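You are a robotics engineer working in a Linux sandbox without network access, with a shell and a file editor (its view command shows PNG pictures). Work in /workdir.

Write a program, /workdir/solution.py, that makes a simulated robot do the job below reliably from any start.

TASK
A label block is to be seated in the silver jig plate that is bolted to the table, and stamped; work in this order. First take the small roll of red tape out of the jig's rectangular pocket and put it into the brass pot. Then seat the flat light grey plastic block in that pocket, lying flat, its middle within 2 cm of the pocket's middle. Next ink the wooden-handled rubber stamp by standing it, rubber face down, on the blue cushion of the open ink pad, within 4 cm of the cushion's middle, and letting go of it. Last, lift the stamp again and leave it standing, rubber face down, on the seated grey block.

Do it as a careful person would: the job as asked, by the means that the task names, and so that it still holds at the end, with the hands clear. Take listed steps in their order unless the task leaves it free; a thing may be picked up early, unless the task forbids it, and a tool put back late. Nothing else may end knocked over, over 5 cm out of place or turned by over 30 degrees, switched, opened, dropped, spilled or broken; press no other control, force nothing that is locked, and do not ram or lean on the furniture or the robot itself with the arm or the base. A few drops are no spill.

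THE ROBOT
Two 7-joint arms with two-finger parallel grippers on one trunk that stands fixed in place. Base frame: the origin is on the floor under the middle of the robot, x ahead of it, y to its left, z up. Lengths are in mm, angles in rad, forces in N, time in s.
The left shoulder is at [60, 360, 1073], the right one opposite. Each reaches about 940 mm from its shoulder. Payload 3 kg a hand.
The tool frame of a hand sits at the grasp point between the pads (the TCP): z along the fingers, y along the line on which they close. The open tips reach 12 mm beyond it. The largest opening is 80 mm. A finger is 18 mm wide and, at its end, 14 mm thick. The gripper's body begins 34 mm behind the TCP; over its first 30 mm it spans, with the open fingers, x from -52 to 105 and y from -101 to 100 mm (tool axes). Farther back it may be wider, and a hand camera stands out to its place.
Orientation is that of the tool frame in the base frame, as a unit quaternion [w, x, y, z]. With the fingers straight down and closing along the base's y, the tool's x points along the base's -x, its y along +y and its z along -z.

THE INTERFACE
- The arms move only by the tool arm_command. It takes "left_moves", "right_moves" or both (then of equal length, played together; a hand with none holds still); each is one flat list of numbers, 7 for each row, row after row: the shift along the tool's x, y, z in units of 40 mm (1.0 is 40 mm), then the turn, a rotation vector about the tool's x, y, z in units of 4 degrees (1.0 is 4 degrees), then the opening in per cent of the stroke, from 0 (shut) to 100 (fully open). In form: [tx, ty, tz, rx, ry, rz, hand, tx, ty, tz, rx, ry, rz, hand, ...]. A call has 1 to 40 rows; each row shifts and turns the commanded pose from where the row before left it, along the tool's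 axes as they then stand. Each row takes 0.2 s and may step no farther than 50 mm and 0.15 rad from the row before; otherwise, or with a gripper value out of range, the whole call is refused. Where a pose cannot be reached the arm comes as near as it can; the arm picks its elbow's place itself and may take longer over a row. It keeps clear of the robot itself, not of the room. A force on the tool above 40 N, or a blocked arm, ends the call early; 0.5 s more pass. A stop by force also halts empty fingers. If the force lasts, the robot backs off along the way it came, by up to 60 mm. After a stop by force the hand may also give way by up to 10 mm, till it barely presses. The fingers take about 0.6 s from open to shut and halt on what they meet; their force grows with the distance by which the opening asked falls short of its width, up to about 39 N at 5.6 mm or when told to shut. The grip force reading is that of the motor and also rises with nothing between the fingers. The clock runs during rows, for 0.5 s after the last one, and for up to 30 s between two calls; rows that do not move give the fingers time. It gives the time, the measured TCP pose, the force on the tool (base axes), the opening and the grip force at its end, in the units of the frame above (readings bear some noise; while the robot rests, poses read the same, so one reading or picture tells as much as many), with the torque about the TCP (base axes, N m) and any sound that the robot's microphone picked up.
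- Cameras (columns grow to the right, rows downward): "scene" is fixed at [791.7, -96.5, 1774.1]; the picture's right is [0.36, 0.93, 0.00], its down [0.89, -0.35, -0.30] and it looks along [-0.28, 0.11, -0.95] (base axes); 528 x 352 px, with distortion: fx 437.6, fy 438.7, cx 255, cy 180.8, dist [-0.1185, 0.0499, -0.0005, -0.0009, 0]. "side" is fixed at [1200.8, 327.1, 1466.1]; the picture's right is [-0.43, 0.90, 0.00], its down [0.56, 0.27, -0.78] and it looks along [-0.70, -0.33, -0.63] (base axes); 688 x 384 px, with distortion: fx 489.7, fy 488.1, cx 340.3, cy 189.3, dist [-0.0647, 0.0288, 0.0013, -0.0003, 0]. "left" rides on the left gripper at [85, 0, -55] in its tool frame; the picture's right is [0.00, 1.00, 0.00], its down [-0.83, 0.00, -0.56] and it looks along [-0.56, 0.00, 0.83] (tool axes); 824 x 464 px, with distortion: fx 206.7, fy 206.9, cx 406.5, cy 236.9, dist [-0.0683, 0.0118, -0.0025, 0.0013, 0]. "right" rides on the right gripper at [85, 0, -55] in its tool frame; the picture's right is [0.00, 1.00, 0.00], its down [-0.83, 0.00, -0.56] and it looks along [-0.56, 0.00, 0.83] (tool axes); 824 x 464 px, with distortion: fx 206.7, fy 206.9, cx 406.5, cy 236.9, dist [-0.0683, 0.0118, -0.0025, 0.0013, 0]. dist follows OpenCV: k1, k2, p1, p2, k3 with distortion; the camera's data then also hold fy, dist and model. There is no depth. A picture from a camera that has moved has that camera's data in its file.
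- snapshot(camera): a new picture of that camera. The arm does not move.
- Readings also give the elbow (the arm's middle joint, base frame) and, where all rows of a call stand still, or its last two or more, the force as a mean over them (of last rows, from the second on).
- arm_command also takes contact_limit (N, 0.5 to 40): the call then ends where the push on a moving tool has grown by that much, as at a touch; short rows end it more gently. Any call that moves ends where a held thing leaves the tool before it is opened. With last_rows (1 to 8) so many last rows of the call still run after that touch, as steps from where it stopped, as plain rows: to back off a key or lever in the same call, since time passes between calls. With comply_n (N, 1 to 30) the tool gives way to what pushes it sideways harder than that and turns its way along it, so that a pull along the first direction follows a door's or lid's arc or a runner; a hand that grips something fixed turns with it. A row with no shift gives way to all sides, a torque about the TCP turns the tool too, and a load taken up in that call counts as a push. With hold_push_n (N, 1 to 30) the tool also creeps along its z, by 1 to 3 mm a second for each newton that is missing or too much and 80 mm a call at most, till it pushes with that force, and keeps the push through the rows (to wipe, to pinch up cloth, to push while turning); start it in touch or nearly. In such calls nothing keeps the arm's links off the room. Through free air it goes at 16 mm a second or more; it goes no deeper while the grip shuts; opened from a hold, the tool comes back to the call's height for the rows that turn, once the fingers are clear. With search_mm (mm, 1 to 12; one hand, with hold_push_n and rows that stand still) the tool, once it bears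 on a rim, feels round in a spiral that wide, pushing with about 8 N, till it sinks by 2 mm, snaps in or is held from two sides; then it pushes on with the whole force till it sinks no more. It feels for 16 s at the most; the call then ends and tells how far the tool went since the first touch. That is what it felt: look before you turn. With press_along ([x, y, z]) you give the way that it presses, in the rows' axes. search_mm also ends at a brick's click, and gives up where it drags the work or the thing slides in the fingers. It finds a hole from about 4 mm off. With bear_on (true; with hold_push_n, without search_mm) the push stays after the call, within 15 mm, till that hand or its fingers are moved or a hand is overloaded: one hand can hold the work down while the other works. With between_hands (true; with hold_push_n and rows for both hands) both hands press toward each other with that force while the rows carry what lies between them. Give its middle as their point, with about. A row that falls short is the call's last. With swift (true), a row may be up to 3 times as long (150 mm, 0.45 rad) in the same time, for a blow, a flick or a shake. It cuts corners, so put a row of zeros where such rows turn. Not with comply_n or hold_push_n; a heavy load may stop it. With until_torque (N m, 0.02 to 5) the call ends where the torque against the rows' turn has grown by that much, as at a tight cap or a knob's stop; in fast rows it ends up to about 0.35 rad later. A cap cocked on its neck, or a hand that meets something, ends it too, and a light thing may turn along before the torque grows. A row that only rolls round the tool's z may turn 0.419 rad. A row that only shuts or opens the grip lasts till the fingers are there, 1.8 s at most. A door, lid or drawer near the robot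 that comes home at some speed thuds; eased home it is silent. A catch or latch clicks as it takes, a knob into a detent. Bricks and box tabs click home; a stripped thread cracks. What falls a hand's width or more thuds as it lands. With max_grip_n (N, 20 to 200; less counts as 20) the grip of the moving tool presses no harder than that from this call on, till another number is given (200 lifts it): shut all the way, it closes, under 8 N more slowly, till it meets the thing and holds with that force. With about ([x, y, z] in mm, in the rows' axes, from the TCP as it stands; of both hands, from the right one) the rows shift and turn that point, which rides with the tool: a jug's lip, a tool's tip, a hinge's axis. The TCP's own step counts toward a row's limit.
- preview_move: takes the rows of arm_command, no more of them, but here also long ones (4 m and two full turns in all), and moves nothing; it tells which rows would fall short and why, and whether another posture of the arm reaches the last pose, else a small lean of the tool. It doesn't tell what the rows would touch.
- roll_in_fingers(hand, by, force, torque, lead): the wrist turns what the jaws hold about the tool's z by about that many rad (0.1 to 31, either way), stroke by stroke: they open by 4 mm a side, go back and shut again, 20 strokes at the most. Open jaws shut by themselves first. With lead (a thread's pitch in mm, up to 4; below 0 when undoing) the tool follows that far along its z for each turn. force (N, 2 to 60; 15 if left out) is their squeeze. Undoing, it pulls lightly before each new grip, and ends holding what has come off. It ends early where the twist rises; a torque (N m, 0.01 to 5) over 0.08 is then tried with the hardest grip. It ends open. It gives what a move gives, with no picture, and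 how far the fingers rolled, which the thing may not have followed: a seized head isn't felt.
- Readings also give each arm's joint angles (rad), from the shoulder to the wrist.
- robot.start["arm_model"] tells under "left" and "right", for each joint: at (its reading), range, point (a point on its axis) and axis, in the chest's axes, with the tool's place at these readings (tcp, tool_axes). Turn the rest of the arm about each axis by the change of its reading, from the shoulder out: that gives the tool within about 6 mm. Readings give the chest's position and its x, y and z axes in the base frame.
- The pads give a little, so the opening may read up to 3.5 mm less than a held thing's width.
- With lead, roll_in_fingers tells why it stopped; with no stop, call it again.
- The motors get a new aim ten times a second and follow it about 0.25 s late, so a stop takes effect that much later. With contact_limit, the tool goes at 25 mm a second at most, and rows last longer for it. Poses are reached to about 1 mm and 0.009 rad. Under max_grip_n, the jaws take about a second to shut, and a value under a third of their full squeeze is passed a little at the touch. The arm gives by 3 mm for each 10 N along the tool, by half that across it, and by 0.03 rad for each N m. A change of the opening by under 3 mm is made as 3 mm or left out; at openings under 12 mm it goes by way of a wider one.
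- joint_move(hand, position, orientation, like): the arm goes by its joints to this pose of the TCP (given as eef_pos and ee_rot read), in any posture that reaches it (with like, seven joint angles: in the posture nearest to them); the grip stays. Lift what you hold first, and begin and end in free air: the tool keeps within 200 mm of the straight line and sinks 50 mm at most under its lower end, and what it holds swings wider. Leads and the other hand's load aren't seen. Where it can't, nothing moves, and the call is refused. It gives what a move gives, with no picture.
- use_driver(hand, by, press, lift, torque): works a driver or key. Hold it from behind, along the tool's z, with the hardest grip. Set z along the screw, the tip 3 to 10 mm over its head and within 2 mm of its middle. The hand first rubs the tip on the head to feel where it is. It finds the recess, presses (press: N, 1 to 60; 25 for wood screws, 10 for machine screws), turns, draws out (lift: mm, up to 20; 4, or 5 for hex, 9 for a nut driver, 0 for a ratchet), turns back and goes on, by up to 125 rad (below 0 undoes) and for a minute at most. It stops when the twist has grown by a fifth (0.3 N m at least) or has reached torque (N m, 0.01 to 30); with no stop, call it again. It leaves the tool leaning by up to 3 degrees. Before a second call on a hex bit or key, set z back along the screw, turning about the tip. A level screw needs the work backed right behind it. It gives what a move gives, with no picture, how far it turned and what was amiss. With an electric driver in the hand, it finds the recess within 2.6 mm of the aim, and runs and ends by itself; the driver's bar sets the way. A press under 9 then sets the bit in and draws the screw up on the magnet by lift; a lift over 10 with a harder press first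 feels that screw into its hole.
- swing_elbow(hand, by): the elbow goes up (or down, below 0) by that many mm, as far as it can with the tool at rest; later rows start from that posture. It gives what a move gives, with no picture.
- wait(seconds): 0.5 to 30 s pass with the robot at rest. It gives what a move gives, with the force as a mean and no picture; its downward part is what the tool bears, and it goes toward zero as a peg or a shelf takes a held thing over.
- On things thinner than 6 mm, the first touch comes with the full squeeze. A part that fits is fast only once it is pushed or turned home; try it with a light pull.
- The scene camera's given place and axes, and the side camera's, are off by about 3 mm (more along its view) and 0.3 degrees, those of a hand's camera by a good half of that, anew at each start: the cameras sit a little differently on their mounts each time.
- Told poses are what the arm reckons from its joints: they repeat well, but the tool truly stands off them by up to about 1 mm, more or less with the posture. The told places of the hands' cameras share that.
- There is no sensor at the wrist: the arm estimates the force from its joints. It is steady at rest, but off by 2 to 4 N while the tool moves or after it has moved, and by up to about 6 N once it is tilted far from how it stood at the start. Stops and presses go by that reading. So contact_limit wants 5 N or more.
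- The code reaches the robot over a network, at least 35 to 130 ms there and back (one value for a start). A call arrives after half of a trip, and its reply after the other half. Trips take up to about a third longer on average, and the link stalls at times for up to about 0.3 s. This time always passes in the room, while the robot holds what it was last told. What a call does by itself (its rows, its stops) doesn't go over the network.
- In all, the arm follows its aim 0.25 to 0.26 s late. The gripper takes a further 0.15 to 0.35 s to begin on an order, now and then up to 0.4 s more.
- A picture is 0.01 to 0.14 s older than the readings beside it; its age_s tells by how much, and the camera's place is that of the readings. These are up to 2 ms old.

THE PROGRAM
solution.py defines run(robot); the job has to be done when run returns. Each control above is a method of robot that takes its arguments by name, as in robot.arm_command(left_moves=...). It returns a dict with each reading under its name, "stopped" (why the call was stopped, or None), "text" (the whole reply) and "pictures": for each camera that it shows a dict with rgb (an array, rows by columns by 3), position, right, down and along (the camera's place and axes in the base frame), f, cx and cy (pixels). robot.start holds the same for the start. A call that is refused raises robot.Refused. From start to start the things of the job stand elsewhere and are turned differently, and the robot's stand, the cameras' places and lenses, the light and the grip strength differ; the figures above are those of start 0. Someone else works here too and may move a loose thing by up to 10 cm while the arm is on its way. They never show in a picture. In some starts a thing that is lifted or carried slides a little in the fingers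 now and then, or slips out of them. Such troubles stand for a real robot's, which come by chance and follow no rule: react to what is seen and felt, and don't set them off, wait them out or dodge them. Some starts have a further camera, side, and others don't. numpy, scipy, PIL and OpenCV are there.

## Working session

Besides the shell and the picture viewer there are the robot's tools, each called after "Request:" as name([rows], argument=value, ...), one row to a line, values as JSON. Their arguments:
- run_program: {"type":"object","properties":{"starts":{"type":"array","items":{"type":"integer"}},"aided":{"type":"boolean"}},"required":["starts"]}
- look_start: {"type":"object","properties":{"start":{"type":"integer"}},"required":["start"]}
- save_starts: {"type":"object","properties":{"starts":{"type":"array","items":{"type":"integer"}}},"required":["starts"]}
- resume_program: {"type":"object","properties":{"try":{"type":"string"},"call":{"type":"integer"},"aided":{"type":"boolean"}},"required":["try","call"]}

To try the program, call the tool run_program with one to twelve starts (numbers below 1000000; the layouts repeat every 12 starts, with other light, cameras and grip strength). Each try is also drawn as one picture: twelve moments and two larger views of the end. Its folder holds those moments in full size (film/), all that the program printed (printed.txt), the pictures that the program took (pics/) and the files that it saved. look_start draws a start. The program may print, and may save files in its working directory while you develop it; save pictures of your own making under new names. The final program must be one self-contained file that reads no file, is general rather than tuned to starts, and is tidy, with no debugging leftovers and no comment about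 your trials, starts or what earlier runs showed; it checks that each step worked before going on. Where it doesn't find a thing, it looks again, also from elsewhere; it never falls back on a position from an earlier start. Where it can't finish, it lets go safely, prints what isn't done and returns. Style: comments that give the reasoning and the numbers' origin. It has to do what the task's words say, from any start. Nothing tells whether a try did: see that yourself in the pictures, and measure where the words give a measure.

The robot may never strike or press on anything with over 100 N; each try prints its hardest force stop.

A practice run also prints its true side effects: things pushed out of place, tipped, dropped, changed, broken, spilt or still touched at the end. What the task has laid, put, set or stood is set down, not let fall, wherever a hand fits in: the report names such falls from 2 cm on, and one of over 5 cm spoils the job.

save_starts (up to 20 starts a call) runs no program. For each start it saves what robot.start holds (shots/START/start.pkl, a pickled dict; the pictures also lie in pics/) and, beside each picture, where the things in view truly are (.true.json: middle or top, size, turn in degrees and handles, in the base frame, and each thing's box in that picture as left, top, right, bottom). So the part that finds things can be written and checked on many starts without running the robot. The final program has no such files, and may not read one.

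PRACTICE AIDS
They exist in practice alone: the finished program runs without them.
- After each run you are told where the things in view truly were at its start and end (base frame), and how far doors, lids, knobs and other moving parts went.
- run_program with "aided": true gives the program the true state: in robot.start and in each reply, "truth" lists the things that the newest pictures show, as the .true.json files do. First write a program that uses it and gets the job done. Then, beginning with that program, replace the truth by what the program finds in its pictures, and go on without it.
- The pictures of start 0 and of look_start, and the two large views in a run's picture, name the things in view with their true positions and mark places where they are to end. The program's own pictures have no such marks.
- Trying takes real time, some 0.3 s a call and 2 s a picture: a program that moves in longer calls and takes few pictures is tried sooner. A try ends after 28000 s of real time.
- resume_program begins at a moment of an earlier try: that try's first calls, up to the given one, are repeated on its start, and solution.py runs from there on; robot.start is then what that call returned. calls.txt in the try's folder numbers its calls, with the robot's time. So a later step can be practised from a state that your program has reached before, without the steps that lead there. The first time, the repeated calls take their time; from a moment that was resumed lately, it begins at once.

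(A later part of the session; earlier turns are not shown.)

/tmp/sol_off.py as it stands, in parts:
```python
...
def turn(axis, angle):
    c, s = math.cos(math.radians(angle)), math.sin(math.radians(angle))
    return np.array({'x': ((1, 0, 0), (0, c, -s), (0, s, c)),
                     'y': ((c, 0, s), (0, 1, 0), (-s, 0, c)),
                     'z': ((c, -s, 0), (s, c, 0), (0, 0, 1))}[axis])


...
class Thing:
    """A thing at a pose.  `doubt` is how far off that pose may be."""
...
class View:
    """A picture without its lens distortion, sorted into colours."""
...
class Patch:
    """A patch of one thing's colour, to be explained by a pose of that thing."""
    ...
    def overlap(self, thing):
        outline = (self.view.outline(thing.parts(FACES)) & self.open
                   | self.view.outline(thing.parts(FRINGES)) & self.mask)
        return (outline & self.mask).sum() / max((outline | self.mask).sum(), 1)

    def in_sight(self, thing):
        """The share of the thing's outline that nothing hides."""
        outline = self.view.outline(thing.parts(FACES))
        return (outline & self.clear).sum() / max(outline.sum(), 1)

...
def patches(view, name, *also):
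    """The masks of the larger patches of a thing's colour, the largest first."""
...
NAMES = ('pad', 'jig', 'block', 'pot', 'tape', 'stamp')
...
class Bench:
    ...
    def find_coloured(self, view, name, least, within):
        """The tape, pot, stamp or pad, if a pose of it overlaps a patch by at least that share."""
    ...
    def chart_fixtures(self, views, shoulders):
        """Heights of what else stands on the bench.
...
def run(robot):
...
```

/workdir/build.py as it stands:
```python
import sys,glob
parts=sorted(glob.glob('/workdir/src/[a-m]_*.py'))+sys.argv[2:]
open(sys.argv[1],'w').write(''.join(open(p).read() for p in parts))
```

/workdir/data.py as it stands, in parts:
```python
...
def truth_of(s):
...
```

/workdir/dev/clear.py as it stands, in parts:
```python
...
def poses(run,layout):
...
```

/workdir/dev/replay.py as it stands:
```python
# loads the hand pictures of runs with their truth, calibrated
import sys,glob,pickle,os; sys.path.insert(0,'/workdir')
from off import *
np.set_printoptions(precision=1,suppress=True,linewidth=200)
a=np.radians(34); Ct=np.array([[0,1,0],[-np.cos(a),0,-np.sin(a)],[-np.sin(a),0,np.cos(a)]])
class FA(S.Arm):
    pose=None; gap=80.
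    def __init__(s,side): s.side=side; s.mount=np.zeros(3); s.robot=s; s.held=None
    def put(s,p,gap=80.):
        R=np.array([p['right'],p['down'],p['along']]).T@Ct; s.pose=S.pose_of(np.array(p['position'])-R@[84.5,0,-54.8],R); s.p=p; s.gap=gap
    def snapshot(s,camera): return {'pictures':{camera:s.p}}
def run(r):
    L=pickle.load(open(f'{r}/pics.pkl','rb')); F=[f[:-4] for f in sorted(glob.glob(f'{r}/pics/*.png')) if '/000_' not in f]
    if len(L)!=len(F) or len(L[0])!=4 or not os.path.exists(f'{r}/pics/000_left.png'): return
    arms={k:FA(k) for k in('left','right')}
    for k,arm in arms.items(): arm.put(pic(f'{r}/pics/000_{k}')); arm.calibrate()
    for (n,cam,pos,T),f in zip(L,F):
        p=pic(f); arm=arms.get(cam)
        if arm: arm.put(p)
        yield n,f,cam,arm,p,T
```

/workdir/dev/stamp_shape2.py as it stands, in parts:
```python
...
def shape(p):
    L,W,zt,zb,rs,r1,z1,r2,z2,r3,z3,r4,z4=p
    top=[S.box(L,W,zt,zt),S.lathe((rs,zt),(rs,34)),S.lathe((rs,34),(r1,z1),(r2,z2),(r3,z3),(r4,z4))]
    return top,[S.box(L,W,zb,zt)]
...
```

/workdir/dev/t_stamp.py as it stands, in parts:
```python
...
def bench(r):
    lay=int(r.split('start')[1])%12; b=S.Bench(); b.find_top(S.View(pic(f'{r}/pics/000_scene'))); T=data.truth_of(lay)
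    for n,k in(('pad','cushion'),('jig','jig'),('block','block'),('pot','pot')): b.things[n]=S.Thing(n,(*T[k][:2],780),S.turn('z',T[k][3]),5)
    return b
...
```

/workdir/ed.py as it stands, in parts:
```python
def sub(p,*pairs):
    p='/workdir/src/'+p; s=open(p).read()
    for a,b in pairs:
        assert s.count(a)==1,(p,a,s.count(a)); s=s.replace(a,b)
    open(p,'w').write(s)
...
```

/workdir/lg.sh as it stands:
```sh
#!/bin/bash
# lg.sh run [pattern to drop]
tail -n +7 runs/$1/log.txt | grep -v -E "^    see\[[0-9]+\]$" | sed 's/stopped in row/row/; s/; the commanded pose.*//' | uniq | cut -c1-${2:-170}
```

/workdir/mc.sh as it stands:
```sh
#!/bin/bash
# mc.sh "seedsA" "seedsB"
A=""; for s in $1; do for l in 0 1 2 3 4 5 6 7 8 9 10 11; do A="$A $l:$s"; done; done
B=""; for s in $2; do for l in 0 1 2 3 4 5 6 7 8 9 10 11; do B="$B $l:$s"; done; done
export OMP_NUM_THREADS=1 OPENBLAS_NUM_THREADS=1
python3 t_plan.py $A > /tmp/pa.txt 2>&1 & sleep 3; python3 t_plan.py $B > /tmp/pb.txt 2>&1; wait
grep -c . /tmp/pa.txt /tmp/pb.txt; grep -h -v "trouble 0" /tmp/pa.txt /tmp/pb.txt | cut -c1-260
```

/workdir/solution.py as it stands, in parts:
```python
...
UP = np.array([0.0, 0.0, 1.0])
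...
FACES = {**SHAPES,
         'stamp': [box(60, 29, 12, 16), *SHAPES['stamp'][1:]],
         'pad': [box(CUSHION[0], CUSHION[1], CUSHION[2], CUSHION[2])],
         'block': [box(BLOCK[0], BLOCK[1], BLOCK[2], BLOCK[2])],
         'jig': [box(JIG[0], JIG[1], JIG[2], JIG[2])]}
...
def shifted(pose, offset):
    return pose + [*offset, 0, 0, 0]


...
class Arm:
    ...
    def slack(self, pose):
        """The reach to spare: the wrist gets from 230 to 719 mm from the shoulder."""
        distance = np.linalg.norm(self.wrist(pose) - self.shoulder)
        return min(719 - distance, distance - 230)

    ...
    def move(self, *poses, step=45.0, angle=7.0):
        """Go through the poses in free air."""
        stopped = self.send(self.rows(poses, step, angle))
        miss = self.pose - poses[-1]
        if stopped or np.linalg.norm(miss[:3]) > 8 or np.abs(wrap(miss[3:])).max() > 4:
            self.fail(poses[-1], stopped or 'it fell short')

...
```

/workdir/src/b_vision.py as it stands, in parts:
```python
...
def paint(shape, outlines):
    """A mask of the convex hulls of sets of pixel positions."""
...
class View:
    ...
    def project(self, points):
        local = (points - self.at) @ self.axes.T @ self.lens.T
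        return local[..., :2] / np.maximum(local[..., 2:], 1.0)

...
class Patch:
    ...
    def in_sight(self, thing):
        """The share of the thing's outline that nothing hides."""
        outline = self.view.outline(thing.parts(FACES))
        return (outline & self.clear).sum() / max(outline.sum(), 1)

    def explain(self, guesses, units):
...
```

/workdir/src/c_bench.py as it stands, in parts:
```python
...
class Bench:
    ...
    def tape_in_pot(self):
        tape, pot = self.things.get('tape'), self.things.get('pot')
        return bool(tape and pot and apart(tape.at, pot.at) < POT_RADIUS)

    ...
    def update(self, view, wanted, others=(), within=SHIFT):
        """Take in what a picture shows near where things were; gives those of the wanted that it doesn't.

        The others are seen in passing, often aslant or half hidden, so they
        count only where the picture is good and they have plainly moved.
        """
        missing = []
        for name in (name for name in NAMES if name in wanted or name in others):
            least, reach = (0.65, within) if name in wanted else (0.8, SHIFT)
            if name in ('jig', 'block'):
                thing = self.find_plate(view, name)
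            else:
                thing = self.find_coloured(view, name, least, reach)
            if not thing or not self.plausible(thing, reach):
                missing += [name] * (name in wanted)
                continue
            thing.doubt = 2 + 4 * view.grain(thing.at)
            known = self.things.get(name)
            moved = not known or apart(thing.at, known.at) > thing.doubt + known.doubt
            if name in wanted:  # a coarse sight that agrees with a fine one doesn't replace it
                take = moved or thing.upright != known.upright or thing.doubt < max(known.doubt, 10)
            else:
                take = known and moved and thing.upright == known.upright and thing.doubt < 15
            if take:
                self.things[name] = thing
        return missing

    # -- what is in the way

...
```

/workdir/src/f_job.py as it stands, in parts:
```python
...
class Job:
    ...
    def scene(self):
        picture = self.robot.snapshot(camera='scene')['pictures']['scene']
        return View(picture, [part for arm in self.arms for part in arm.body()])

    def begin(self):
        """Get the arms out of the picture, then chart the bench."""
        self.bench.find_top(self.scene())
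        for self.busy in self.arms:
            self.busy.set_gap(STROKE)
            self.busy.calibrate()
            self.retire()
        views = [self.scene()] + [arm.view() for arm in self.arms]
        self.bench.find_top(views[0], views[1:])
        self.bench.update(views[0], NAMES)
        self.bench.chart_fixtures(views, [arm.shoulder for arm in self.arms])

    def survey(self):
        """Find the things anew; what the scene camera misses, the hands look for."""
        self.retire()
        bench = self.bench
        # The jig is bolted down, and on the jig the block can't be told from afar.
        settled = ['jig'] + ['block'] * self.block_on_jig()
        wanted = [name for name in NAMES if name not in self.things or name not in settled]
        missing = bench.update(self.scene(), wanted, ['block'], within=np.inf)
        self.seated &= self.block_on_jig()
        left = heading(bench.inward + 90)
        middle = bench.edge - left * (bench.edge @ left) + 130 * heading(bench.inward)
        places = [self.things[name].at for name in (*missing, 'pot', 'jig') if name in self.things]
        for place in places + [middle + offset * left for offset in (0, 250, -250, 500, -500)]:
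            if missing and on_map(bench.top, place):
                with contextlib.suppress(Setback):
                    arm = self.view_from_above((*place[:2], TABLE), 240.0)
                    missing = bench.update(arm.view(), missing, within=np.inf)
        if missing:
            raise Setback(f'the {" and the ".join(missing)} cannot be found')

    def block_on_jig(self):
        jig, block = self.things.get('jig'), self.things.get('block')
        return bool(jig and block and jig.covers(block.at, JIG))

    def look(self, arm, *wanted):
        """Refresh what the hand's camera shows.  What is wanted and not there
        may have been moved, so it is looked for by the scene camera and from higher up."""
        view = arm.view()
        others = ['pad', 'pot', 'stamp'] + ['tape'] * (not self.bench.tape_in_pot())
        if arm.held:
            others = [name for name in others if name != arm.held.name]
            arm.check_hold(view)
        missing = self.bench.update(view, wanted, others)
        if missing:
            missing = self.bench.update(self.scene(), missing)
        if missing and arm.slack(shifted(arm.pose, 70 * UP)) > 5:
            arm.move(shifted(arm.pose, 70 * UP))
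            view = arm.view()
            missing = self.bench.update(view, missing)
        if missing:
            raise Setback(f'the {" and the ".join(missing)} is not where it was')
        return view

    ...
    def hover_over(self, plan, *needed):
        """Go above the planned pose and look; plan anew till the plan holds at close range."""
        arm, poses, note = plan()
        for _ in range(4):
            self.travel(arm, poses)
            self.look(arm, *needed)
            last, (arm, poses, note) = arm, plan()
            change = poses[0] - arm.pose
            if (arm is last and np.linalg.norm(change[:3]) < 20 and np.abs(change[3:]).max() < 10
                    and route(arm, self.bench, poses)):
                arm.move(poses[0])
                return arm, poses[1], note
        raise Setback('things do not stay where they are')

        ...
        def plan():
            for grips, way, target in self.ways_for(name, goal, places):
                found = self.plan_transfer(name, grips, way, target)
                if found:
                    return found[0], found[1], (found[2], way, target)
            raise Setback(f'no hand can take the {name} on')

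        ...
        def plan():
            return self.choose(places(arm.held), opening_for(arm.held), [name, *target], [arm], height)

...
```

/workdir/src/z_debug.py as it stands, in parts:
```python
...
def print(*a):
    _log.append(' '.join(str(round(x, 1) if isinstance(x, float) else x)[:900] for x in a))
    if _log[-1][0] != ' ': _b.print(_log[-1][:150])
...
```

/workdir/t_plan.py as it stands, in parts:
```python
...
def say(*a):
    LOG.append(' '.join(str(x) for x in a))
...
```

View /tmp/a.png

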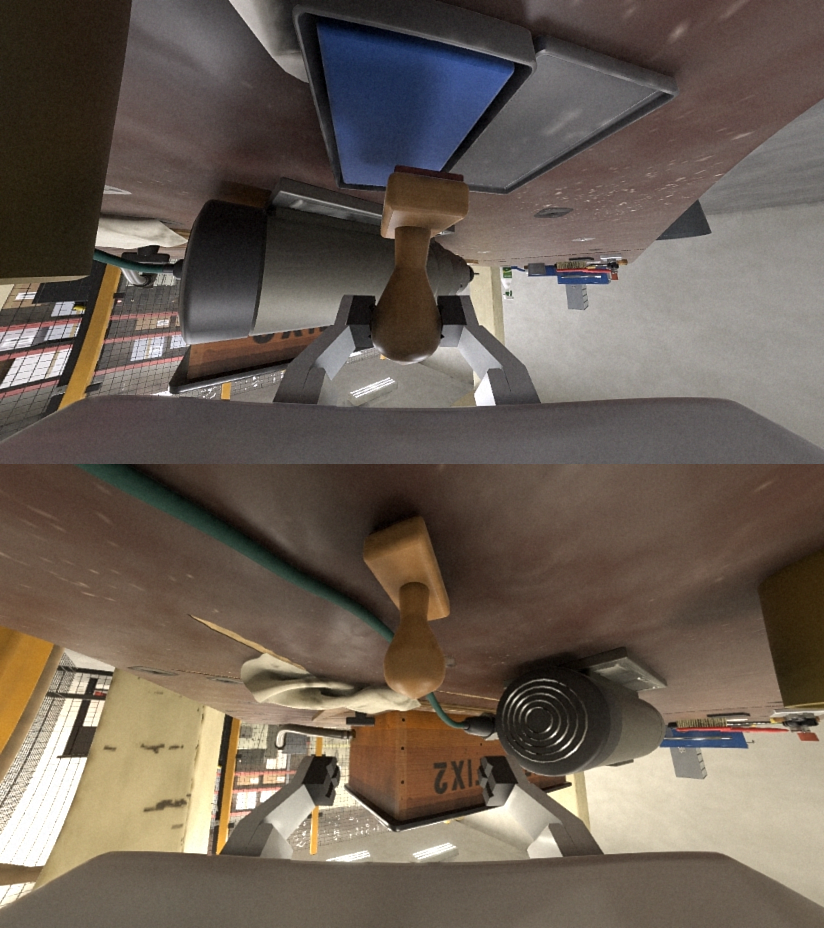

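```bash
cd /workdir; cat ed.py; python3 - <<'E'
from ed import sub
sub('src/b_vision.py','''        """The share of the thing's outline that nothing hides."""
        outline = self.view.outline(thing.parts(FACES))
        return (outline & self.clear).sum() / max(outline.sum(), 1)
''','''        """The share of the thing's outline that is inside the picture and that nothing hides."""
        outline, pixels = self.view.outline(thing.parts(FACES)), self.view.project(np.vstack(thing.parts(FACES)))
        framed = paint(self.view.shape, [pixels]).sum() / max(cv2.contourArea(cv2.convexHull(pixels.astype(np.float32))), 1)
        return min(framed, 1.0) * (outline & self.clear).sum() / max(outline.sum(), 1)
''')
sub('src/c_bench.py','''            if take:
                self.things[name] = thing
''','''            if take:
                if name == 'pot' and self.tape_in_pot():  # what is in it has gone along
                    self.things['tape'].at[:2] = thing.at[:2]
                self.things[name] = thing
''')
sub('src/f_job.py','''        """Refresh what the hand's camera shows.  What is wanted and not there
        may have been moved, so it is looked for by the scene camera and from higher up."""''','''        """Refresh what the hand's camera shows.  What is wanted and not there may have been moved or may
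        blend with what is behind it, so it is looked for from higher up, and then by the scene camera."""''')
sub('src/f_job.py','''        if missing:
            missing = self.bench.update(self.scene(), missing)
        if missing and arm.slack(shifted(arm.pose, 70 * UP)) > 5:
            arm.move(shifted(arm.pose, 70 * UP))
            view = arm.view()
            missing = self.bench.update(view, missing)
''','''        if missing and arm.slack(shifted(arm.pose, 70 * UP)) > 5:
            arm.move(shifted(arm.pose, 70 * UP))
            view = arm.view()
            missing = self.bench.update(view, missing)
        if missing:
            missing = self.bench.update(self.scene(), missing)
''')
sub('src/f_job.py','''            last, (arm, poses, note) = arm, plan()
            change = poses[0] - arm.pose
''','''            last, above, (arm, poses, note) = arm, poses[0], plan()
            change = poses[0] - above
''')
E
python3 build.py solution.py src/z_debug.py; cat dev/t_reg.py; cat t_plan.py
```

```text
def sub(p,*pairs):
    p='/workdir/src/'+p; s=open(p).read()
    for a,b in pairs:
        assert s.count(a)==1,(p,a,s.count(a)); s=s.replace(a,b)
    open(p,'w').write(s)
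def cut(p,a,b,new):
    p='/workdir/src/'+p; s=open(p).read(); i=s.index(a); j=s.index(b,i) if b else len(s); open(p,'w').write(s[:i]+new+s[j:])
# regression of find_coloured on the pictures of runs: t_reg.py 'runs/02[12]_*'
import sys,re,time; sys.path.insert(0,'/workdir/dev')
from t_stamp import *
E={}; t0=time.time(); cnt=0
for r in sorted(glob.glob(sys.argv[1])):
    want={}
    for l in open(r+'/log.txt'):
        m=re.match(r'\s+see\[(\d+)\]',l)
        if m and 12<int(m[1])<200: want.setdefault(int(m[1]),set()).update(re.findall(r'tape|stamp|pot|pad',l))
    b=bench(r); last={}
    for n,f,cam,arm,p,T in run(r):
        last.update({k:t for k,t in T.items() if t})
        for k in('block','pot'):
            if k in last: c=np.array(last[k]['centre']); b.things[k]=S.Thing(k,c-[0,0,6 if k=='block' else 40],S.turn('z',last[k]['yaw']),5)
        b.things.pop('tape',None); b.things.pop('stamp',None)
        if 'tape' in last and S.apart(last['tape']['centre'],b.things['pot'].at)<20 and last['tape']['centre'][2]<830: b.things['tape']=S.Thing('tape',last['tape']['centre'],S.turn('x',90))
        if not want.get(n): continue
        v=view(cam,arm,p)
        for k in want[n]:
            t=T[k]
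            if not t: continue
            keep=b.things.get(k)
            if k in('tape','stamp'): b.things[k]=S.Thing(k,t['centre'],S.turn('x',90*(t['tilt']>45 and t['tilt']<135)))
            th=b.find_coloured(v,k,0.65,130); cnt+=1
            if keep is None: b.things.pop(k,None)
            else: b.things[k]=keep
            c=np.array(t.get('centre',t.get('top')))
            e=S.apart(th.at+th.axes@[0,0,39 if k=='stamp' else 0],c) if th else 999
            E.setdefault((k,cam=='scene'),[]).append(min(e,20))
            if e>(10 if cam=='scene' else 8 if k=='pad' else 5): print(r[5:],n,cam,k,round(e,1),th and (th.at,th.upright))
print({k:(len(v),round(np.mean(v),2)) for k,v in sorted(E.items())},round((time.time()-t0)/cnt,2))
# dry run of the planner: kinematics only, beliefs are the truth.  t_plan.py layout[:seed] ...
import sys,time; sys.path.insert(0,'/workdir')
from off import *; import data
from scipy.spatial.transform import Rotation as R
np.set_printoptions(precision=0,suppress=True,linewidth=200)
LOG=[]; VERB='-v' in sys.argv
def say(*a):
    LOG.append(' '.join(str(x) for x in a))
class Fake:
    class Refused(Exception): pass
    def __init__(s,st): s.start=dict(st); s.r=dict(st); s.ch={k:S.Chain(st,k) for k in('left','right')}; s.hops=0; s.rows=0; s.low=99
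    def put(s,side,q):
        P,_,T=s.ch[side].frames(q); x,y,z,w=R.from_matrix(T).as_quat()
        s.r={**s.r,side+'_joint angles':q,side+'_eef_pos':P[7],side+'_ee_rot':[w,x,y,z],'stopped':None}
        if s.job.bench.fixtures: s.low=min(s.low,s.ch[side].clearance(q,s.ob))
    def joint_move(s,hand,position,orientation,like):
        s.hops+=1; s.put(hand,np.array(like)); return s.r
    def preview_move(s,**k): return {'text':'ok'}
    def arm_command(s,**k):
        side='left' if 'left_moves' in k else 'right'; ch=s.ch[side]; q=np.array(s.r[side+'_joint angles'])
        P,_,T=ch.frames(q); p=P[7]; s.r={**s.r,'stopped':None}
        if s.job.bench.fixtures: s.ob=s.job.bench.obstacles(but=['tape','stamp'],with_top=True)
        for row in np.reshape(k[side+'_moves'],(-1,7)):
            assert np.linalg.norm(row[:3])*40<=50 and np.radians(np.linalg.norm(row[3:6])*4)<=0.15,row
            s.rows+=1; p=p+T@row[:3]*40; T=T@R.from_rotvec(row[3:6]*4,degrees=True).as_matrix()
            q2=ch.solve(q,S.pose_of(p,T))
            if q2 is None or (q2<ch.low).any() or (q2>ch.high).any(): say('   FELL SHORT',side,p,None if q2 is None else np.degrees(q2)); break
            q=q2; s.put(side,q)
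        s.r={**s.r,side+'_finger_gap':row[6]*0.8 if row[6]>0 else s.width}
        return s.r
def dry(layout,seed):
    LOG.clear(); st=data.start(layout); f=Fake(st); f.width=12
    job=S.Job(f); f.job=job; b=job.bench
    views=[S.View(st['pictures'][k]) for k in('scene','right','left')]
    b.find_top(views[0],views[1:]); T=data.truth_of(layout)
    b.inward=T['jig'][3]+90; b.edge=b.edge+S.heading(b.inward)*(b.from_edge(T['jig'][:3])-110)
    for n,k,z in(('pad','cushion',780),('jig','jig',780),('block','block',780),('pot','pot',780),('tape','tape',799.5),('stamp','stamp',780)):
        b.things[n]=S.Thing(n,(*T[k][:2],z),S.turn('z',T[k][3]),5)
    job.scene=lambda:None
    for job.busy in job.arms: job.retire()
    ref=f'dev/begin/{layout}'
    import os
    if os.path.exists(ref+'_scene.png'):
        views=[S.View(pic(ref+'_'+k)) for k in('scene','right','left')]; e,i=b.edge,b.inward; b.find_top(views[0],views[1:]); b.edge,b.inward=e,i
    b.chart_fixtures(views,[a.shoulder for a in job.arms])
    if seed>=100:
        rng=np.random.default_rng(seed*12+layout); T=b.things
        if seed<200:
            n='tape'; ends=(T['jig'].at,T['pot'].at); job.still_to_do=lambda:['tape']*(not b.tape_in_pot())
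        else:
            n='stamp'; job.inked=bool(rng.integers(2)); ends=(T['pad'].at,T['jig'].at if job.inked else T['stamp'].at); job.seated=True
            T['tape']=S.Thing('tape',T['pot'].at+35*S.UP,S.turn('x',90),5); T['block']=job.pocket(T['block'])
        ob=b.obstacles(but=[n])
        for _ in range(500):
            at=ends[0]+rng.uniform(0,1)*(ends[1]-ends[0])+rng.uniform(0,70)*S.heading(rng.uniform(0,360))
            ax=S.turn('z',rng.uniform(0,360))@([np.eye(3),S.turn('x',90)][seed%2] if n=='tape' else [np.eye(3),S.turn('x',91),S.turn('x',91),S.turn('y',109)][seed%4])
            at[2]=780-min((np.vstack(S.SHAPES[n])@ax.T)[:,2].min(),0)
            new=S.Thing(n,at,ax,5); pts=S.GRID[S.footprint(new.parts())]+780*S.UP
            if ob.clearance(pts)>0 and S.on_map(b.inside,at)>35: T[n]=new; say('put',n,at,'upright' if new.upright else 'lying',ob.clearance(pts)); break
    elif seed:
        rng=np.random.default_rng(seed*12+layout); n=['tape','block','stamp','pot','pad'][seed%5]; th=b.things[n]
        ob=b.obstacles(but=[n])
        for _ in range(300):
            at=th.at+rng.uniform(50,100)*S.heading(rng.uniform(0,360)); at[2]=789.5 if n=='tape' else 780
            new=S.Thing(n,at,S.turn('z',rng.uniform(-25,25))@th.axes,5); pts=S.GRID[S.footprint(new.parts())]+780*S.UP
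            if ob.clearance(pts)>5 and S.on_map(b.inside,at)>35: b.things[n]=new; say('moved',n,th.at,at); break
    b.update=lambda *a,**k:[]; b.find_on_jig=lambda v:b.things["block"]; b.fit_edge=lambda *a:True
    for a in job.arms: a.view=lambda:None; a.calibrate=lambda:None; a.check_hold=lambda v:None
    def feel(arm,pose,force=6.):
        who=sys._getframe(1).f_code.co_name; touch=who in('set_down','press') or (who=='lay' and arm.held)
        arm.move(S.shifted(pose,5.5*S.UP*bool(touch)),step=20.); return bool(touch)
    S.Arm.feel=feel
    def wrapm(name):
        g=getattr(job,name)
        def h(*a):
            if name=='pick': f.width=S.grip_width(a[2]); say(' pick',a[2].name,a[0].side,a[1])
            if name=='scoop': f.width=12; say(' scoop',a[0].side,a[1],b.things['block'].at)
            if name=='lay': say(' lay',a[1][1],np.degrees(a[0].joints))
            r=g(*a)
            if name=='lay': say('   end',np.degrees(a[0].joints))
            if name=='press': say(' press',r[0].side,r[0].pose,'->',r[1][:4])
            if name=='set_down': say('  down',a[2],a[0].pose)
            return r
        setattr(job,name,h)
    for n in('pick','set_down','scoop','lay','press'): wrapm(n)
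    S.print=say; J=S.Job; S.Job=lambda r:job; t0=time.process_time()
    try: S.run(f)
    finally: S.Job=J
    bad=[l for l in LOG if 'setback' in l or 'SHORT' in l]
    picks=''.join(l.split()[1][0]+l.split()[2][0].upper()+' ' for l in LOG if l.startswith(' pick'))
    print(f"{layout}:{seed} {LOG[-1][:40]} {picks} press {sum(l.startswith(' press') for l in LOG)} hops {f.hops} rows {f.rows} link {f.low:.0f} cpu {time.process_time()-t0:.0f} trouble {len(bad)}",LOG[0] if seed else '',*[l[:110] for l in dict.fromkeys(bad)][:2],flush=True)
    if VERB: print('\n'.join(list(dict.fromkeys(LOG))[:40]))
for a in sys.argv[1:]:
    if a[0]!='-': l,_,s=a.partition(':'); dry(int(l),int(s or 0))Traceback (most recent call last):
  File "<stdin>", line 2, in <module>
  File "/workdir/ed.py", line 2, in sub
    p='/workdir/src/'+p; s=open(p).read()
                           ~~~~^^^
FileNotFoundError: [Errno 2] No such file or directory: '/workdir/src/src/b_vision.py'
```

```bash
cd /workdir; python3 - <<'E'
from ed import sub
sub('b_vision.py',('''        """The share of the thing's outline that nothing hides."""
        outline = self.view.outline(thing.parts(FACES))
        return (outline & self.clear).sum() / max(outline.sum(), 1)
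''','''        """The share of the thing's outline that is inside the picture and that nothing hides."""
        outline = self.view.outline(thing.parts(FACES))
        pixels = self.view.project(np.vstack(thing.parts(FACES))).astype(np.float32)
        framed = paint(self.view.shape, [pixels]).sum() / max(cv2.contourArea(cv2.convexHull(pixels)), 1)
        return min(framed, 1.0) * (outline & self.clear).sum() / max(outline.sum(), 1)
'''))
sub('c_bench.py',('''            if take:
                self.things[name] = thing
''','''            if take:
                if name == 'pot' and self.tape_in_pot():  # what is in it has gone along
                    self.things['tape'].at[:2] = thing.at[:2]
                self.things[name] = thing
'''))
sub('f_job.py',('''        """Refresh what the hand's camera shows.  What is wanted and not there
        may have been moved, so it is looked for by the scene camera and from higher up."""''','''        """Refresh what the hand's camera shows.  What is wanted and not there may have been moved or may
        blend with what is behind it, so it is looked for from higher up, and then by the scene camera."""'''),
('''        if missing:
            missing = self.bench.update(self.scene(), missing)
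        if missing and arm.slack(shifted(arm.pose, 70 * UP)) > 5:
            arm.move(shifted(arm.pose, 70 * UP))
            view = arm.view()
            missing = self.bench.update(view, missing)
''','''        if missing and arm.slack(shifted(arm.pose, 70 * UP)) > 5:
            arm.move(shifted(arm.pose, 70 * UP))
            view = arm.view()
            missing = self.bench.update(view, missing)
        if missing:
            missing = self.bench.update(self.scene(), missing)
'''),
('''            last, (arm, poses, note) = arm, plan()
            change = poses[0] - arm.pose
''','''            last, above, (arm, poses, note) = arm, poses[0], plan()
            change = poses[0] - above
'''))
E
python3 build.py solution.py src/z_debug.py; cat off.py; export OMP_NUM_THREADS=1; (python3 dev/t_reg.py 'runs/025_start2*' > /tmp/a.txt 2>&1 &  python3 dev/t_reg.py 'runs/025_start[13]*' > /tmp/b.txt 2>&1; wait); cat /tmp/a.txt /tmp/b.txt
```

```text
import json,cv2,numpy as np,subprocess,importlib,sys
subprocess.run(['python3','build.py','/tmp/sol_off.py']); sys.path.insert(0,'/tmp')
import sol_off as S
def pic(p):
    d=json.load(open(p+'.json')); d['rgb']=cv2.imread(p+'.png')[...,::-1]; return d
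025_start24 13 scene tape 12.2 (array([ 645.7, -200.6,  799.5]), np.True_)
025_start25 44 scene tape 11.6 (array([ 792.1, -100.4,  789.5]), np.True_)
025_start25 73 scene tape 11.0 (array([744.4, -17.6, 811. ]), np.False_)
025_start25 140 scene pad 10.2 (array([624.3, 303.8, 780. ]), np.True_)
025_start26 13 scene tape 999 None
025_start28 109 right stamp 999 None
025_start28 110 scene stamp 999 None
025_start28 115 right stamp 999 None
025_start28 116 scene stamp 999 None
025_start28 121 right stamp 999 None
025_start28 122 scene stamp 999 None
025_start28 127 right stamp 999 None
025_start28 128 scene stamp 999 None
025_start29 107 right stamp 5.5 (array([ 617.4, -521.3,  780. ]), np.True_)
{('pad', False): (5, np.float64(4.82)), ('pad', True): (4, np.float64(8.21)), ('pot', False): (8, np.float64(0.76)), ('pot', True): (3, np.float64(7.01)), ('stamp', False): (32, np.float64(4.07)), ('stamp', True): (10, np.float64(12.33)), ('tape', False): (32, np.float64(1.48)), ('tape', True): (5, np.float64(11.93))} 0.3
025_start14 135 scene stamp 999 None
025_start32 141 right pot 999 None
{('pad', False): (6, np.float64(6.12)), ('pad', True): (1, np.float64(4.21)), ('pot', False): (8, np.float64(3.76)), ('pot', True): (5, np.float64(4.88)), ('stamp', False): (28, np.float64(1.35)), ('stamp', True): (5, np.float64(7.89)), ('tape', False): (28, np.float64(1.9)), ('tape', True): (2, np.float64(4.51))} 0.28
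```

```bash
cd /workdir; ./lg.sh 025_start26 250 | head -8; ./lg.sh 025_start14 150 | grep -B12 -A22 "A setback"; cat > dev/t_two.py <<'E'
import sys; sys.path.insert(0,'/workdir/dev')
from t_stamp import *
out=[]
for a in sys.argv[1:]:
    r,ns=a.split(':'); ns=[int(x) for x in ns.split(',')]
    for n,f,cam,arm,p,T in run('runs/'+r):
        if n in ns: print(f); im=np.asarray(p['rgb']); out.append(cv2.resize(im,(824,int(824*im.shape[0]/im.shape[1])),interpolation=cv2.INTER_CUBIC))
cv2.imwrite('/tmp/a.png',np.vstack(out)[...,::-1])
E
python3 dev/t_two.py 025_start26:13 025_start14:135
```

```text
    see[12] | pad e[-4.5  2.8] 0.4d ±17 | jig e[-4.3  2.5] 0.1d ±14 | block e[-4.2  4.1] 0.1d ±16 | pot e[-2.6  3.2] ±15 | stamp e[-3.8  5.6] 3.9d ±15 MISSING ['tape']
  > survey [12] t=12
    see[13] | block e[-4.2  4.1] 0.2d ±16 | stamp e[-3.6  5.4] 1.7d ±15 MISSING ['tape']
    see[16] | tape e[2.7 1.9] ±9
  > transfer [16] t=24 tape pot
    see[19] | tape e[2.3 0.5] ±5
  > pick [20] t=30 right [ 671.9 -286.   811.4  150.    30.     0. ]
  > set_down [24] t=37 right
      true stamp [683. 257. 857.] yaw -113 tilt 1  [113]
    hold stamp  err [0.3 0.6 0.5] tilt 0 true 1
    see[113] | pad e[-5.7 -1.6] 0.8d ±5
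    touch [115] short by [-0.1  0.3  6.8]
      true stamp [681. 261. 833.] yaw -111 tilt 0  [118]
    see[118] | stamp e[1.  0.8] -3.8d ±6
  > transfer [118] t=190 stamp block
      hop left off 2
    see[123] | stamp e[-0.2 -1.2] 4.9d ±5
  > pick [124] t=205 left [680.8 259.8 854.  -60.   45.    0. ]
  > set_down [128] t=212 left
      STOP 130 row 10 (left hand): the held thing left the tool
A setback: the stamp slipped out of the fingers.
  > survey [132] t=218
      true stamp [639. 126. 796.] yaw -110 tilt 89  [135]
    see[135] MISSING ['stamp']
    see[138] | stamp e[0.1 0.1] -1.3d ±8 LYING
  > transfer [138] t=232 stamp block
      hop right off 4
    see[145] | stamp e[-0.4  1.1] -0.6d ±5 LYING
  > pick [146] t=251 right [613.8 136.5 801.5 159.4 -35.    0. ]
  > set_down [150] t=258 right
      true stamp [ 661. -300.  866.] yaw 100 tilt 4  [153]
    hold stamp  err [-1.6 -0.   0.7] tilt 0 true 4
    touch [155] short by [-0.3 -0.3  7.4]
      true stamp [ 664. -300.  841.] yaw 100 tilt 0  [158]
    see[158] | stamp e[-0.3 -0.3] -8.2d ±5
  > survey [160] t=275
      hop right off 1
All done.
END t 283.1 calls 165 cpu 35
runs/025_start26/pics/015_scene
runs/025_start14/pics/163_scene
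```

View /tmp/a.png

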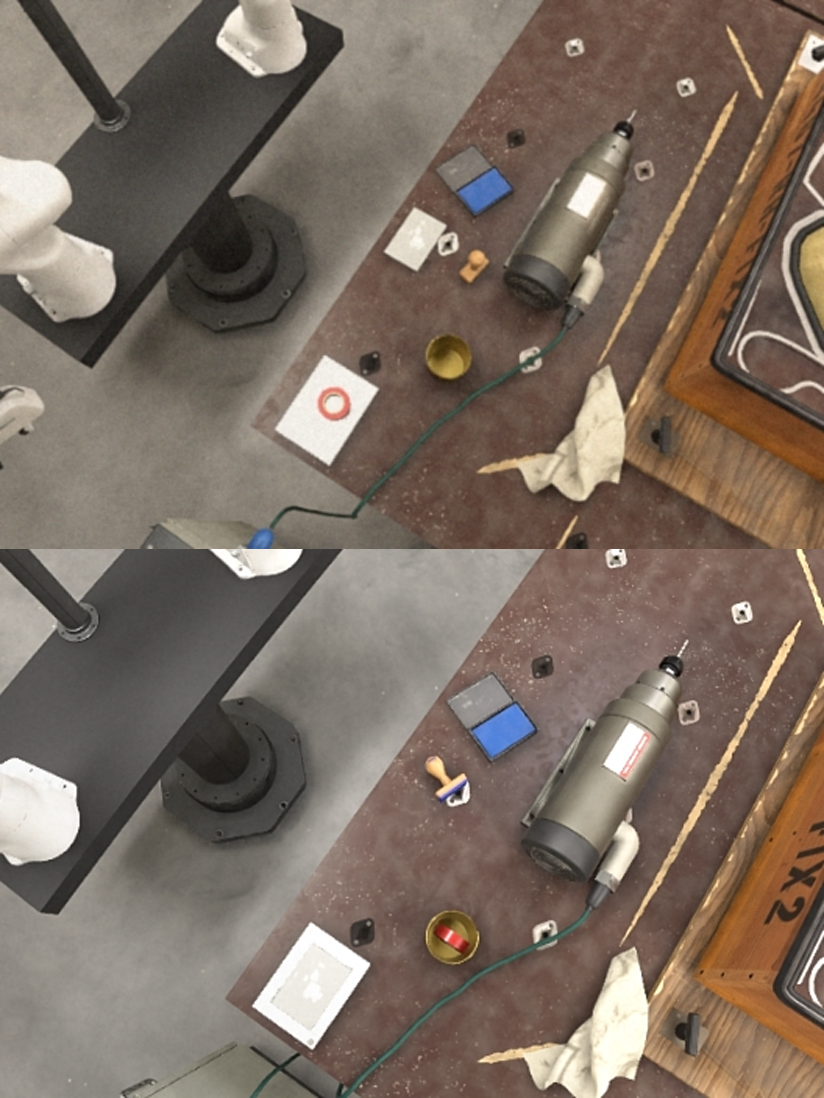

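```bash
cd /workdir; cat > /tmp/m.py <<'E'
import sys; sys.path.insert(0,'/workdir/dev')
from t_stamp import *
out=[]
for r,f,k,at in(('runs/025_start26','015_scene','tape',(667,-285,799)),('runs/025_start14','163_scene','stamp',(639,126,796))):
    b=bench(r); p=pic(f'{r}/pics/{f}'); v=S.View(p); u,w=v.project(np.array(at,float)).astype(int)
    im=np.repeat(v.light[...,None],3,2).astype(np.uint8)//2; a=im.copy(); a[v.colour[k]]=(0,0,255)
    for m in S.patches(v,k): im[m]=(0,255,0)
    th=b.find_coloured(v,k,0.2,1e9); print(th and (th.at,th.upright))
    if th: 
        for m in S.patches(v,k):
            P=S.Patch(v,k,m); print(m.sum(),P.overlap(th),P.in_sight(th))
        c,_=cv2.findContours(v.outline(th.parts()).astype(np.uint8),0,1); cv2.drawContours(im,c,-1,(255,255,255),1)
    out.append(np.hstack([cv2.resize(x[w-30:w+30,u-30:u+30],(360,360),interpolation=0) for x in(a,im)]))
cv2.imwrite('/tmp/a.png',np.vstack(out))
E
python3 /tmp/m.py
```

```text
None
(array([635.2, 117.4, 792. ]), np.True_)
17973 0.0 0.543918918918919
1504 0.0 0.543918918918919
221 0.0 0.543918918918919
175 0.4952978056426332 1.0
56 0.0 0.543918918918919
60 0.0 0.543918918918919
```

View /tmp/a.png

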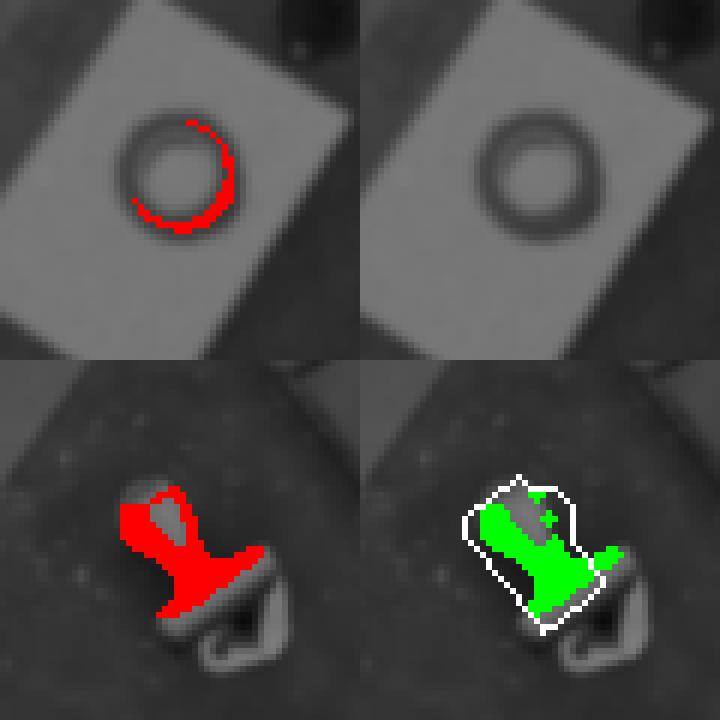

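```bash
cd /workdir; python3 - <<'E'
from ed import sub
sub('f_job.py',('''        self.bench.update(views[0], NAMES)
        self.bench.chart_fixtures(views, [arm.shoulder for arm in self.arms])
''','''        missing, shoulders = self.bench.update(views[0], NAMES), [arm.shoulder for arm in self.arms]
        self.bench.chart_fixtures(views, shoulders)
        if missing:  # till it is found, a thing passes for a fixture
            self.survey()
            self.bench.chart_fixtures(views, shoulders)
'''))
s=open('t_plan.py').read()
s=s.replace("    if seed>=100:\n","""    if seed>=300:
        U=data.truth_of(seed-300); Rz=S.turn('z',T['jig'][3]-U['jig'][3])
        for n,k in(('pad','cushion'),('block','block'),('pot','pot'),('tape','tape'),('stamp','stamp')):
            at=Rz@(np.array(U[k][:3])-U['jig'][:3])+T['jig'][:3]; at[2]=b.things[n].at[2]
            b.things[n]=S.Thing(n,at,Rz@S.turn('z',U[k][3]),5)
        say('mixed',{n:t.at[:2] for n,t in b.things.items()})
    elif seed>=100:
""")
open('t_plan.py','w').write(s)
E
python3 - <<'E'
import sys; sys.path.insert(0,'/workdir')
from off import *; import data
np.set_printoptions(precision=0,suppress=True,linewidth=200)
for l in range(12):
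    T=data.truth_of(l); R=S.turn('z',-90-T['jig'][3]); print(l,np.array(T['jig'])[[0,1,3]],*[(k,(R@(np.array(T[k][:3])-T['jig'][:3]))[:2]) for k in('block','pot','stamp','cushion')])
E
timeout 570 ./mc.sh "300 302 304" "301 303 305"
```

```text
0 [ 660. -200.  -90.] ('block', array([-30., 186.])) ('pot', array([ 22., 335.])) ('stamp', array([142., 283.])) ('cushion', array([-25., 488.]))
1 [ 660. -250.  -90.] ('block', array([-74., 359.])) ('pot', array([154., 262.])) ('stamp', array([ 77., 407.])) ('cushion', array([-40., 563.]))
2 [ 660. -300.  -90.] ('block', array([-41., 390.])) ('pot', array([148., 195.])) ('stamp', array([ 94., 398.])) ('cushion', array([ 26., 563.]))
3 [ 610. -250.  -90.] ('block', array([-35., 194.])) ('pot', array([ 55., 330.])) ('stamp', array([163., 289.])) ('cushion', array([-93., 461.]))
4 [ 710. -200.  -90.] ('block', array([-42., 233.])) ('pot', array([ 35., 397.])) ('stamp', array([177., 191.])) ('cushion', array([  2., 507.]))
5 [ 255. -608. -135.] ('block', array([-72., 211.])) ('pot', array([ 99., 291.])) ('stamp', array([192., 313.])) ('cushion', array([-81., 512.]))
6 [ 610. -200.  -90.] ('block', array([-43., 148.])) ('pot', array([ 16., 347.])) ('stamp', array([219., 302.])) ('cushion', array([ 61., 646.]))
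7 [ 710. -300.  -90.] ('block', array([-71., 186.])) ('pot', array([ 68., 360.])) ('stamp', array([ 27., 239.])) ('cushion', array([ -1., 492.]))
8 [ 660. -250.  -90.] ('block', array([-63., 203.])) ('pot', array([ 10., 350.])) ('stamp', array([194., 260.])) ('cushion', array([ 36., 470.]))
9 [ 660. -250.  -90.] ('block', array([-63., 367.])) ('pot', array([ 55., 381.])) ('stamp', array([ 82., 168.])) ('cushion', array([  2., 524.]))
10 [ 660. -250.  -90.] ('block', array([-48., 174.])) ('pot', array([-26., 330.])) ('stamp', array([211., 268.])) ('cushion', array([  1., 600.]))
11 [ 710. -250.  -90.] ('block', array([-63., 187.])) ('pot', array([ 19., 420.])) ('stamp', array([163., 241.])) ('cushion', array([-62., 526.]))
```

```bash
cd /workdir; sleep 60; pgrep -fa t_plan | cut -c1-60; grep -c . /tmp/pa.txt /tmp/pb.txt; grep -h -v "trouble 0" /tmp/pa.txt /tmp/pb.txt | cut -c1-420
```

```text
/tmp/pa.txt:35
/tmp/pb.txt:27
5:300 Not done: seating the block in the jig;  tR tR  press 0 hops 1 rows 613 link 33 cpu 8 trouble 10 mixed {'pad': array([ 582., -245.]), 'jig': array([ 255., -608.]), 'block': array([ 365., -455.]), 'pot': array([ 507., -387.]), 'tape': array([ 256., -601.]), 'stamp': array([ 556., -508.])} A setback: no pose of a hand is free and in reach.
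2:301 Not done: seating the block in the jig;  tR tR  press 1 hops 2 rows 339 link 61 cpu 10 trouble 31 mixed {'pad': array([620., 263.]), 'jig': array([ 660., -300.]), 'block': array([586.,  59.]), 'pot': array([814., -38.]), 'tape': array([ 664., -302.]), 'stamp': array([737., 107.])}    FELL SHORT right [ 609. -300.  968.] [  59.   32.  -69.  114. -123.  -35.   48.] A setback: the right arm cannot rise.
4:303 All done. tR tR tL sL sL  press 2 hops 7 rows 580 link 32 cpu 13 trouble 2 mixed {'pad': array([617., 261.]), 'jig': array([ 710., -200.]), 'block': array([675.,  -6.]), 'pot': array([765., 130.]), 'tape': array([ 709., -182.]), 'stamp': array([873.,  89.])} A setback: no hand can take the stamp on.
5:303 Not done: seating the block in the jig;  tR tR  press 0 hops 1 rows 631 link 30 cpu 7 trouble 10 mixed {'pad': array([ 515., -216.]), 'jig': array([ 255., -608.]), 'block': array([ 367., -446.]), 'pot': array([ 527., -414.]), 'tape': array([ 267., -595.]), 'stamp': array([ 575., -519.])} A setback: the block has no free way to the edge.
7:303 All done. tR tR sR sR  press 2 hops 2 rows 480 link 31 cpu 10 trouble 2 mixed {'pad': array([617., 161.]), 'jig': array([ 710., -300.]), 'block': array([ 675., -106.]), 'pot': array([765.,  30.]), 'tape': array([ 709., -282.]), 'stamp': array([873., -11.])} A setback: no hand can take the stamp on.
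11:303 All done. tL tL sL sR  press 2 hops 3 rows 604 link 29 cpu 12 trouble 2 mixed {'pad': array([617., 211.]), 'jig': array([ 710., -250.]), 'block': array([675., -56.]), 'pot': array([765.,  80.]), 'tape': array([ 709., -232.]), 'stamp': array([873.,  39.])} A setback: no hand can take the stamp on.
1:305 Not done: inking the stamp; standing the tR tL  press 2 hops 3 rows 390 link 47 cpu 7 trouble 10 mixed {'pad': array([579., 262.]), 'jig': array([ 660., -250.]), 'block': array([588., -39.]), 'pot': array([759.,  41.]), 'tape': array([ 661., -250.]), 'stamp': array([852.,  63.])} A setback: no hand can take the stamp on.
2:305 Not done: inking the stamp; standing the tR tL  press 2 hops 1 rows 429 link 25 cpu 8 trouble 10 mixed {'pad': array([579., 212.]), 'jig': array([ 660., -300.]), 'block': array([588., -89.]), 'pot': array([759.,  -9.]), 'tape': array([ 661., -300.]), 'stamp': array([852.,  13.])} A setback: no hand can take the stamp on.
```

```bash
cd /workdir; export OMP_NUM_THREADS=1; (python3 t_plan.py 5:300 5:303 -v > /tmp/a.txt 2>&1 & sleep 2; python3 t_plan.py 2:301 1:305 -v > /tmp/b.txt 2>&1; wait); cut -c1-200 /tmp/a.txt /tmp/b.txt
```

```text
5:300 Not done: seating the block in the jig;  tR tR  press 0 hops 1 rows 613 link 33 cpu 8 trouble 10 mixed {'pad': array([ 582., -245.]), 'jig': array([ 255., -608.]), 'block': array([ 365., -455.])
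mixed {'pad': array([ 582., -245.]), 'jig': array([ 255., -608.]), 'block': array([ 365., -455.]), 'pot': array([ 507., -387.]), 'tape': array([ 256., -601.]), 'stamp': array([ 556., -508.])}
 pick tape right [ 255. -604.  811.   60.   30.    0.]
  down [] [ 450. -612.  873.  -90.  -60.    0.]
 pick tape right [ 450. -600.  836.    0.    0.    0.]
  down ['pot'] [ 507. -385.  932.  -15.   -0.   -0.]
A setback: no pose of a hand is free and in reach.
Not done: seating the block in the jig; inking the stamp; standing the stamp on the block.
5:303 Not done: seating the block in the jig;  tR tR  press 0 hops 1 rows 631 link 30 cpu 8 trouble 10 mixed {'pad': array([ 515., -216.]), 'jig': array([ 255., -608.]), 'block': array([ 367., -446.])
mixed {'pad': array([ 515., -216.]), 'jig': array([ 255., -608.]), 'block': array([ 367., -446.]), 'pot': array([ 527., -414.]), 'tape': array([ 267., -595.]), 'stamp': array([ 575., -519.])}
 pick tape right [ 266. -597.  811.   60.   30.    0.]
  down [] [ 450. -612.  873.  -90.  -60.    0.]
 pick tape right [ 450. -600.  836.    0.    0.    0.]
  down ['pot'] [ 526. -413.  932.  -15.   -0.   -0.]
A setback: the block has no free way to the edge.
Not done: seating the block in the jig; inking the stamp; standing the stamp on the block.
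2:301 Not done: seating the block in the jig;  tR tR  press 1 hops 2 rows 339 link 61 cpu 10 trouble 31 mixed {'pad': array([620., 263.]), 'jig': array([ 660., -300.]), 'block': array([586.,  59.]), '
mixed {'pad': array([620., 263.]), 'jig': array([ 660., -300.]), 'block': array([586.,  59.]), 'pot': array([814., -38.]), 'tape': array([ 664., -302.]), 'stamp': array([737., 107.])}
 pick tape right [ 662. -300.  811.  -45.   30.    0.]
  down [] [631. -85. 873. -60. -60.   0.]
 pick tape right [625. -75. 836.  30.   0.   0.]
  down ['pot'] [809. -41. 932.  30.  12.   0.]
 press right [594.  59. 804.   0.   0.   0.] -> [572.  59. 804.   0.]
 scoop right -1 [564.  59. 780.]
 lay [ 670. -300.  857.   90.    0.   28.] [  29.   36.   19.  115. -121.   55.   55.]
   end [  45.   31.  -52.  121. -110.  -24.   31.]
   FELL SHORT right [ 609. -300.  968.] [  59.   32.  -69.  114. -123.  -35.   48.]
A setback: the right arm cannot rise.
   FELL SHORT right [ 609. -300.  963.] [  58.   32.  -68.  115. -123.  -34.   47.]
   FELL SHORT right [ 609. -300.  972.] [  60.   32.  -70.  114. -124.  -36.   48.]
Not done: seating the block in the jig; inking the stamp; standing the stamp on the block.
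1:305 Not done: inking the stamp; standing the tR tL  press 2 hops 3 rows 390 link 47 cpu 7 trouble 10 mixed {'pad': array([579., 262.]), 'jig': array([ 660., -250.]), 'block': array([588., -39.]), 'p
mixed {'pad': array([579., 262.]), 'jig': array([ 660., -250.]), 'block': array([588., -39.]), 'pot': array([759.,  41.]), 'tape': array([ 661., -250.]), 'stamp': array([852.,  63.])}
 pick tape right [ 659. -248.  811.  -45.   30.    0.]
  down [] [706. -60. 873. -60. -60.   0.]
 pick tape left [694. -53. 836.  30.  15.   0.]
  down ['pot'] [759.  41. 932.  30.  -0.  -0.]
 press left [596. -39. 804.  -0.   0.  -0.] -> [572. -39. 804.  -0.]
 scoop right -1 [564. -39. 780.]
 lay [ 651. -250.  846.   90.    0.   45.] [  40.   28.   -1.  127. -129.   46.   69.]
   end [  19.   16.  -10.  128. -149.    9.   68.]
 press right [ 660. -250.  814.  150.   -0.   -0.] -> [ 660. -250.  814.  150.]
A setback: no hand can take the stamp on.
Not done: inking the stamp; standing the stamp on the block.
```

```bash
cd /workdir; ls dev dev/begin | head -80; cat t_dbg.py | head -40
```

```text
dev:
base.py
clear.py
ik1.py
p1.py
p2.py
p3.py
p4.py
p5.py
replay.py
src_v1
stamp_shape.py
stamp_shape2.py
stamp_test.py
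t_absent.py
t_block.py
t_cal.py
t_hold.py
t_jig.py
t_reg.py
t_stamp.py
t_two.py
x2.py
x_jig.py
x_joints.py
x_probe.py
x_rub.py
x_watch.py
import sys,time,os; os.system('python3 build.py /tmp/sol.py'); sys.path.insert(0,'/tmp')
from sol import *; import data
ims=[]
for s in [int(a) for a in sys.argv[1:]]:
    st=data.start(s); v=View(st['pictures']['scene']); b=Bench(); b.find_top([v])
    L=v.sample(v.light,GRID+TABLE*UP); t=v.sample(v.table&v.seen,GRID+TABLE*UP)>0.5
    im=np.repeat(L[...,None],3,2).clip(0,255).astype(np.uint8)
    im[t]=(40,40,140); im[b.bare]=(40,90,160)
    im[b.top&(b.inside<6)]=(0,255,0)
    ims.append(cv2.resize(im[100:340,100:460],None,fx=1.4,fy=1.4))
while len(ims)%3: ims.append(ims[0]*0)
cv2.imwrite('/tmp/a.png',np.vstack([np.hstack(ims[i:i+3]) for i in range(0,len(ims),3)]))ls: cannot access 'dev/begin': No such file or directory
```

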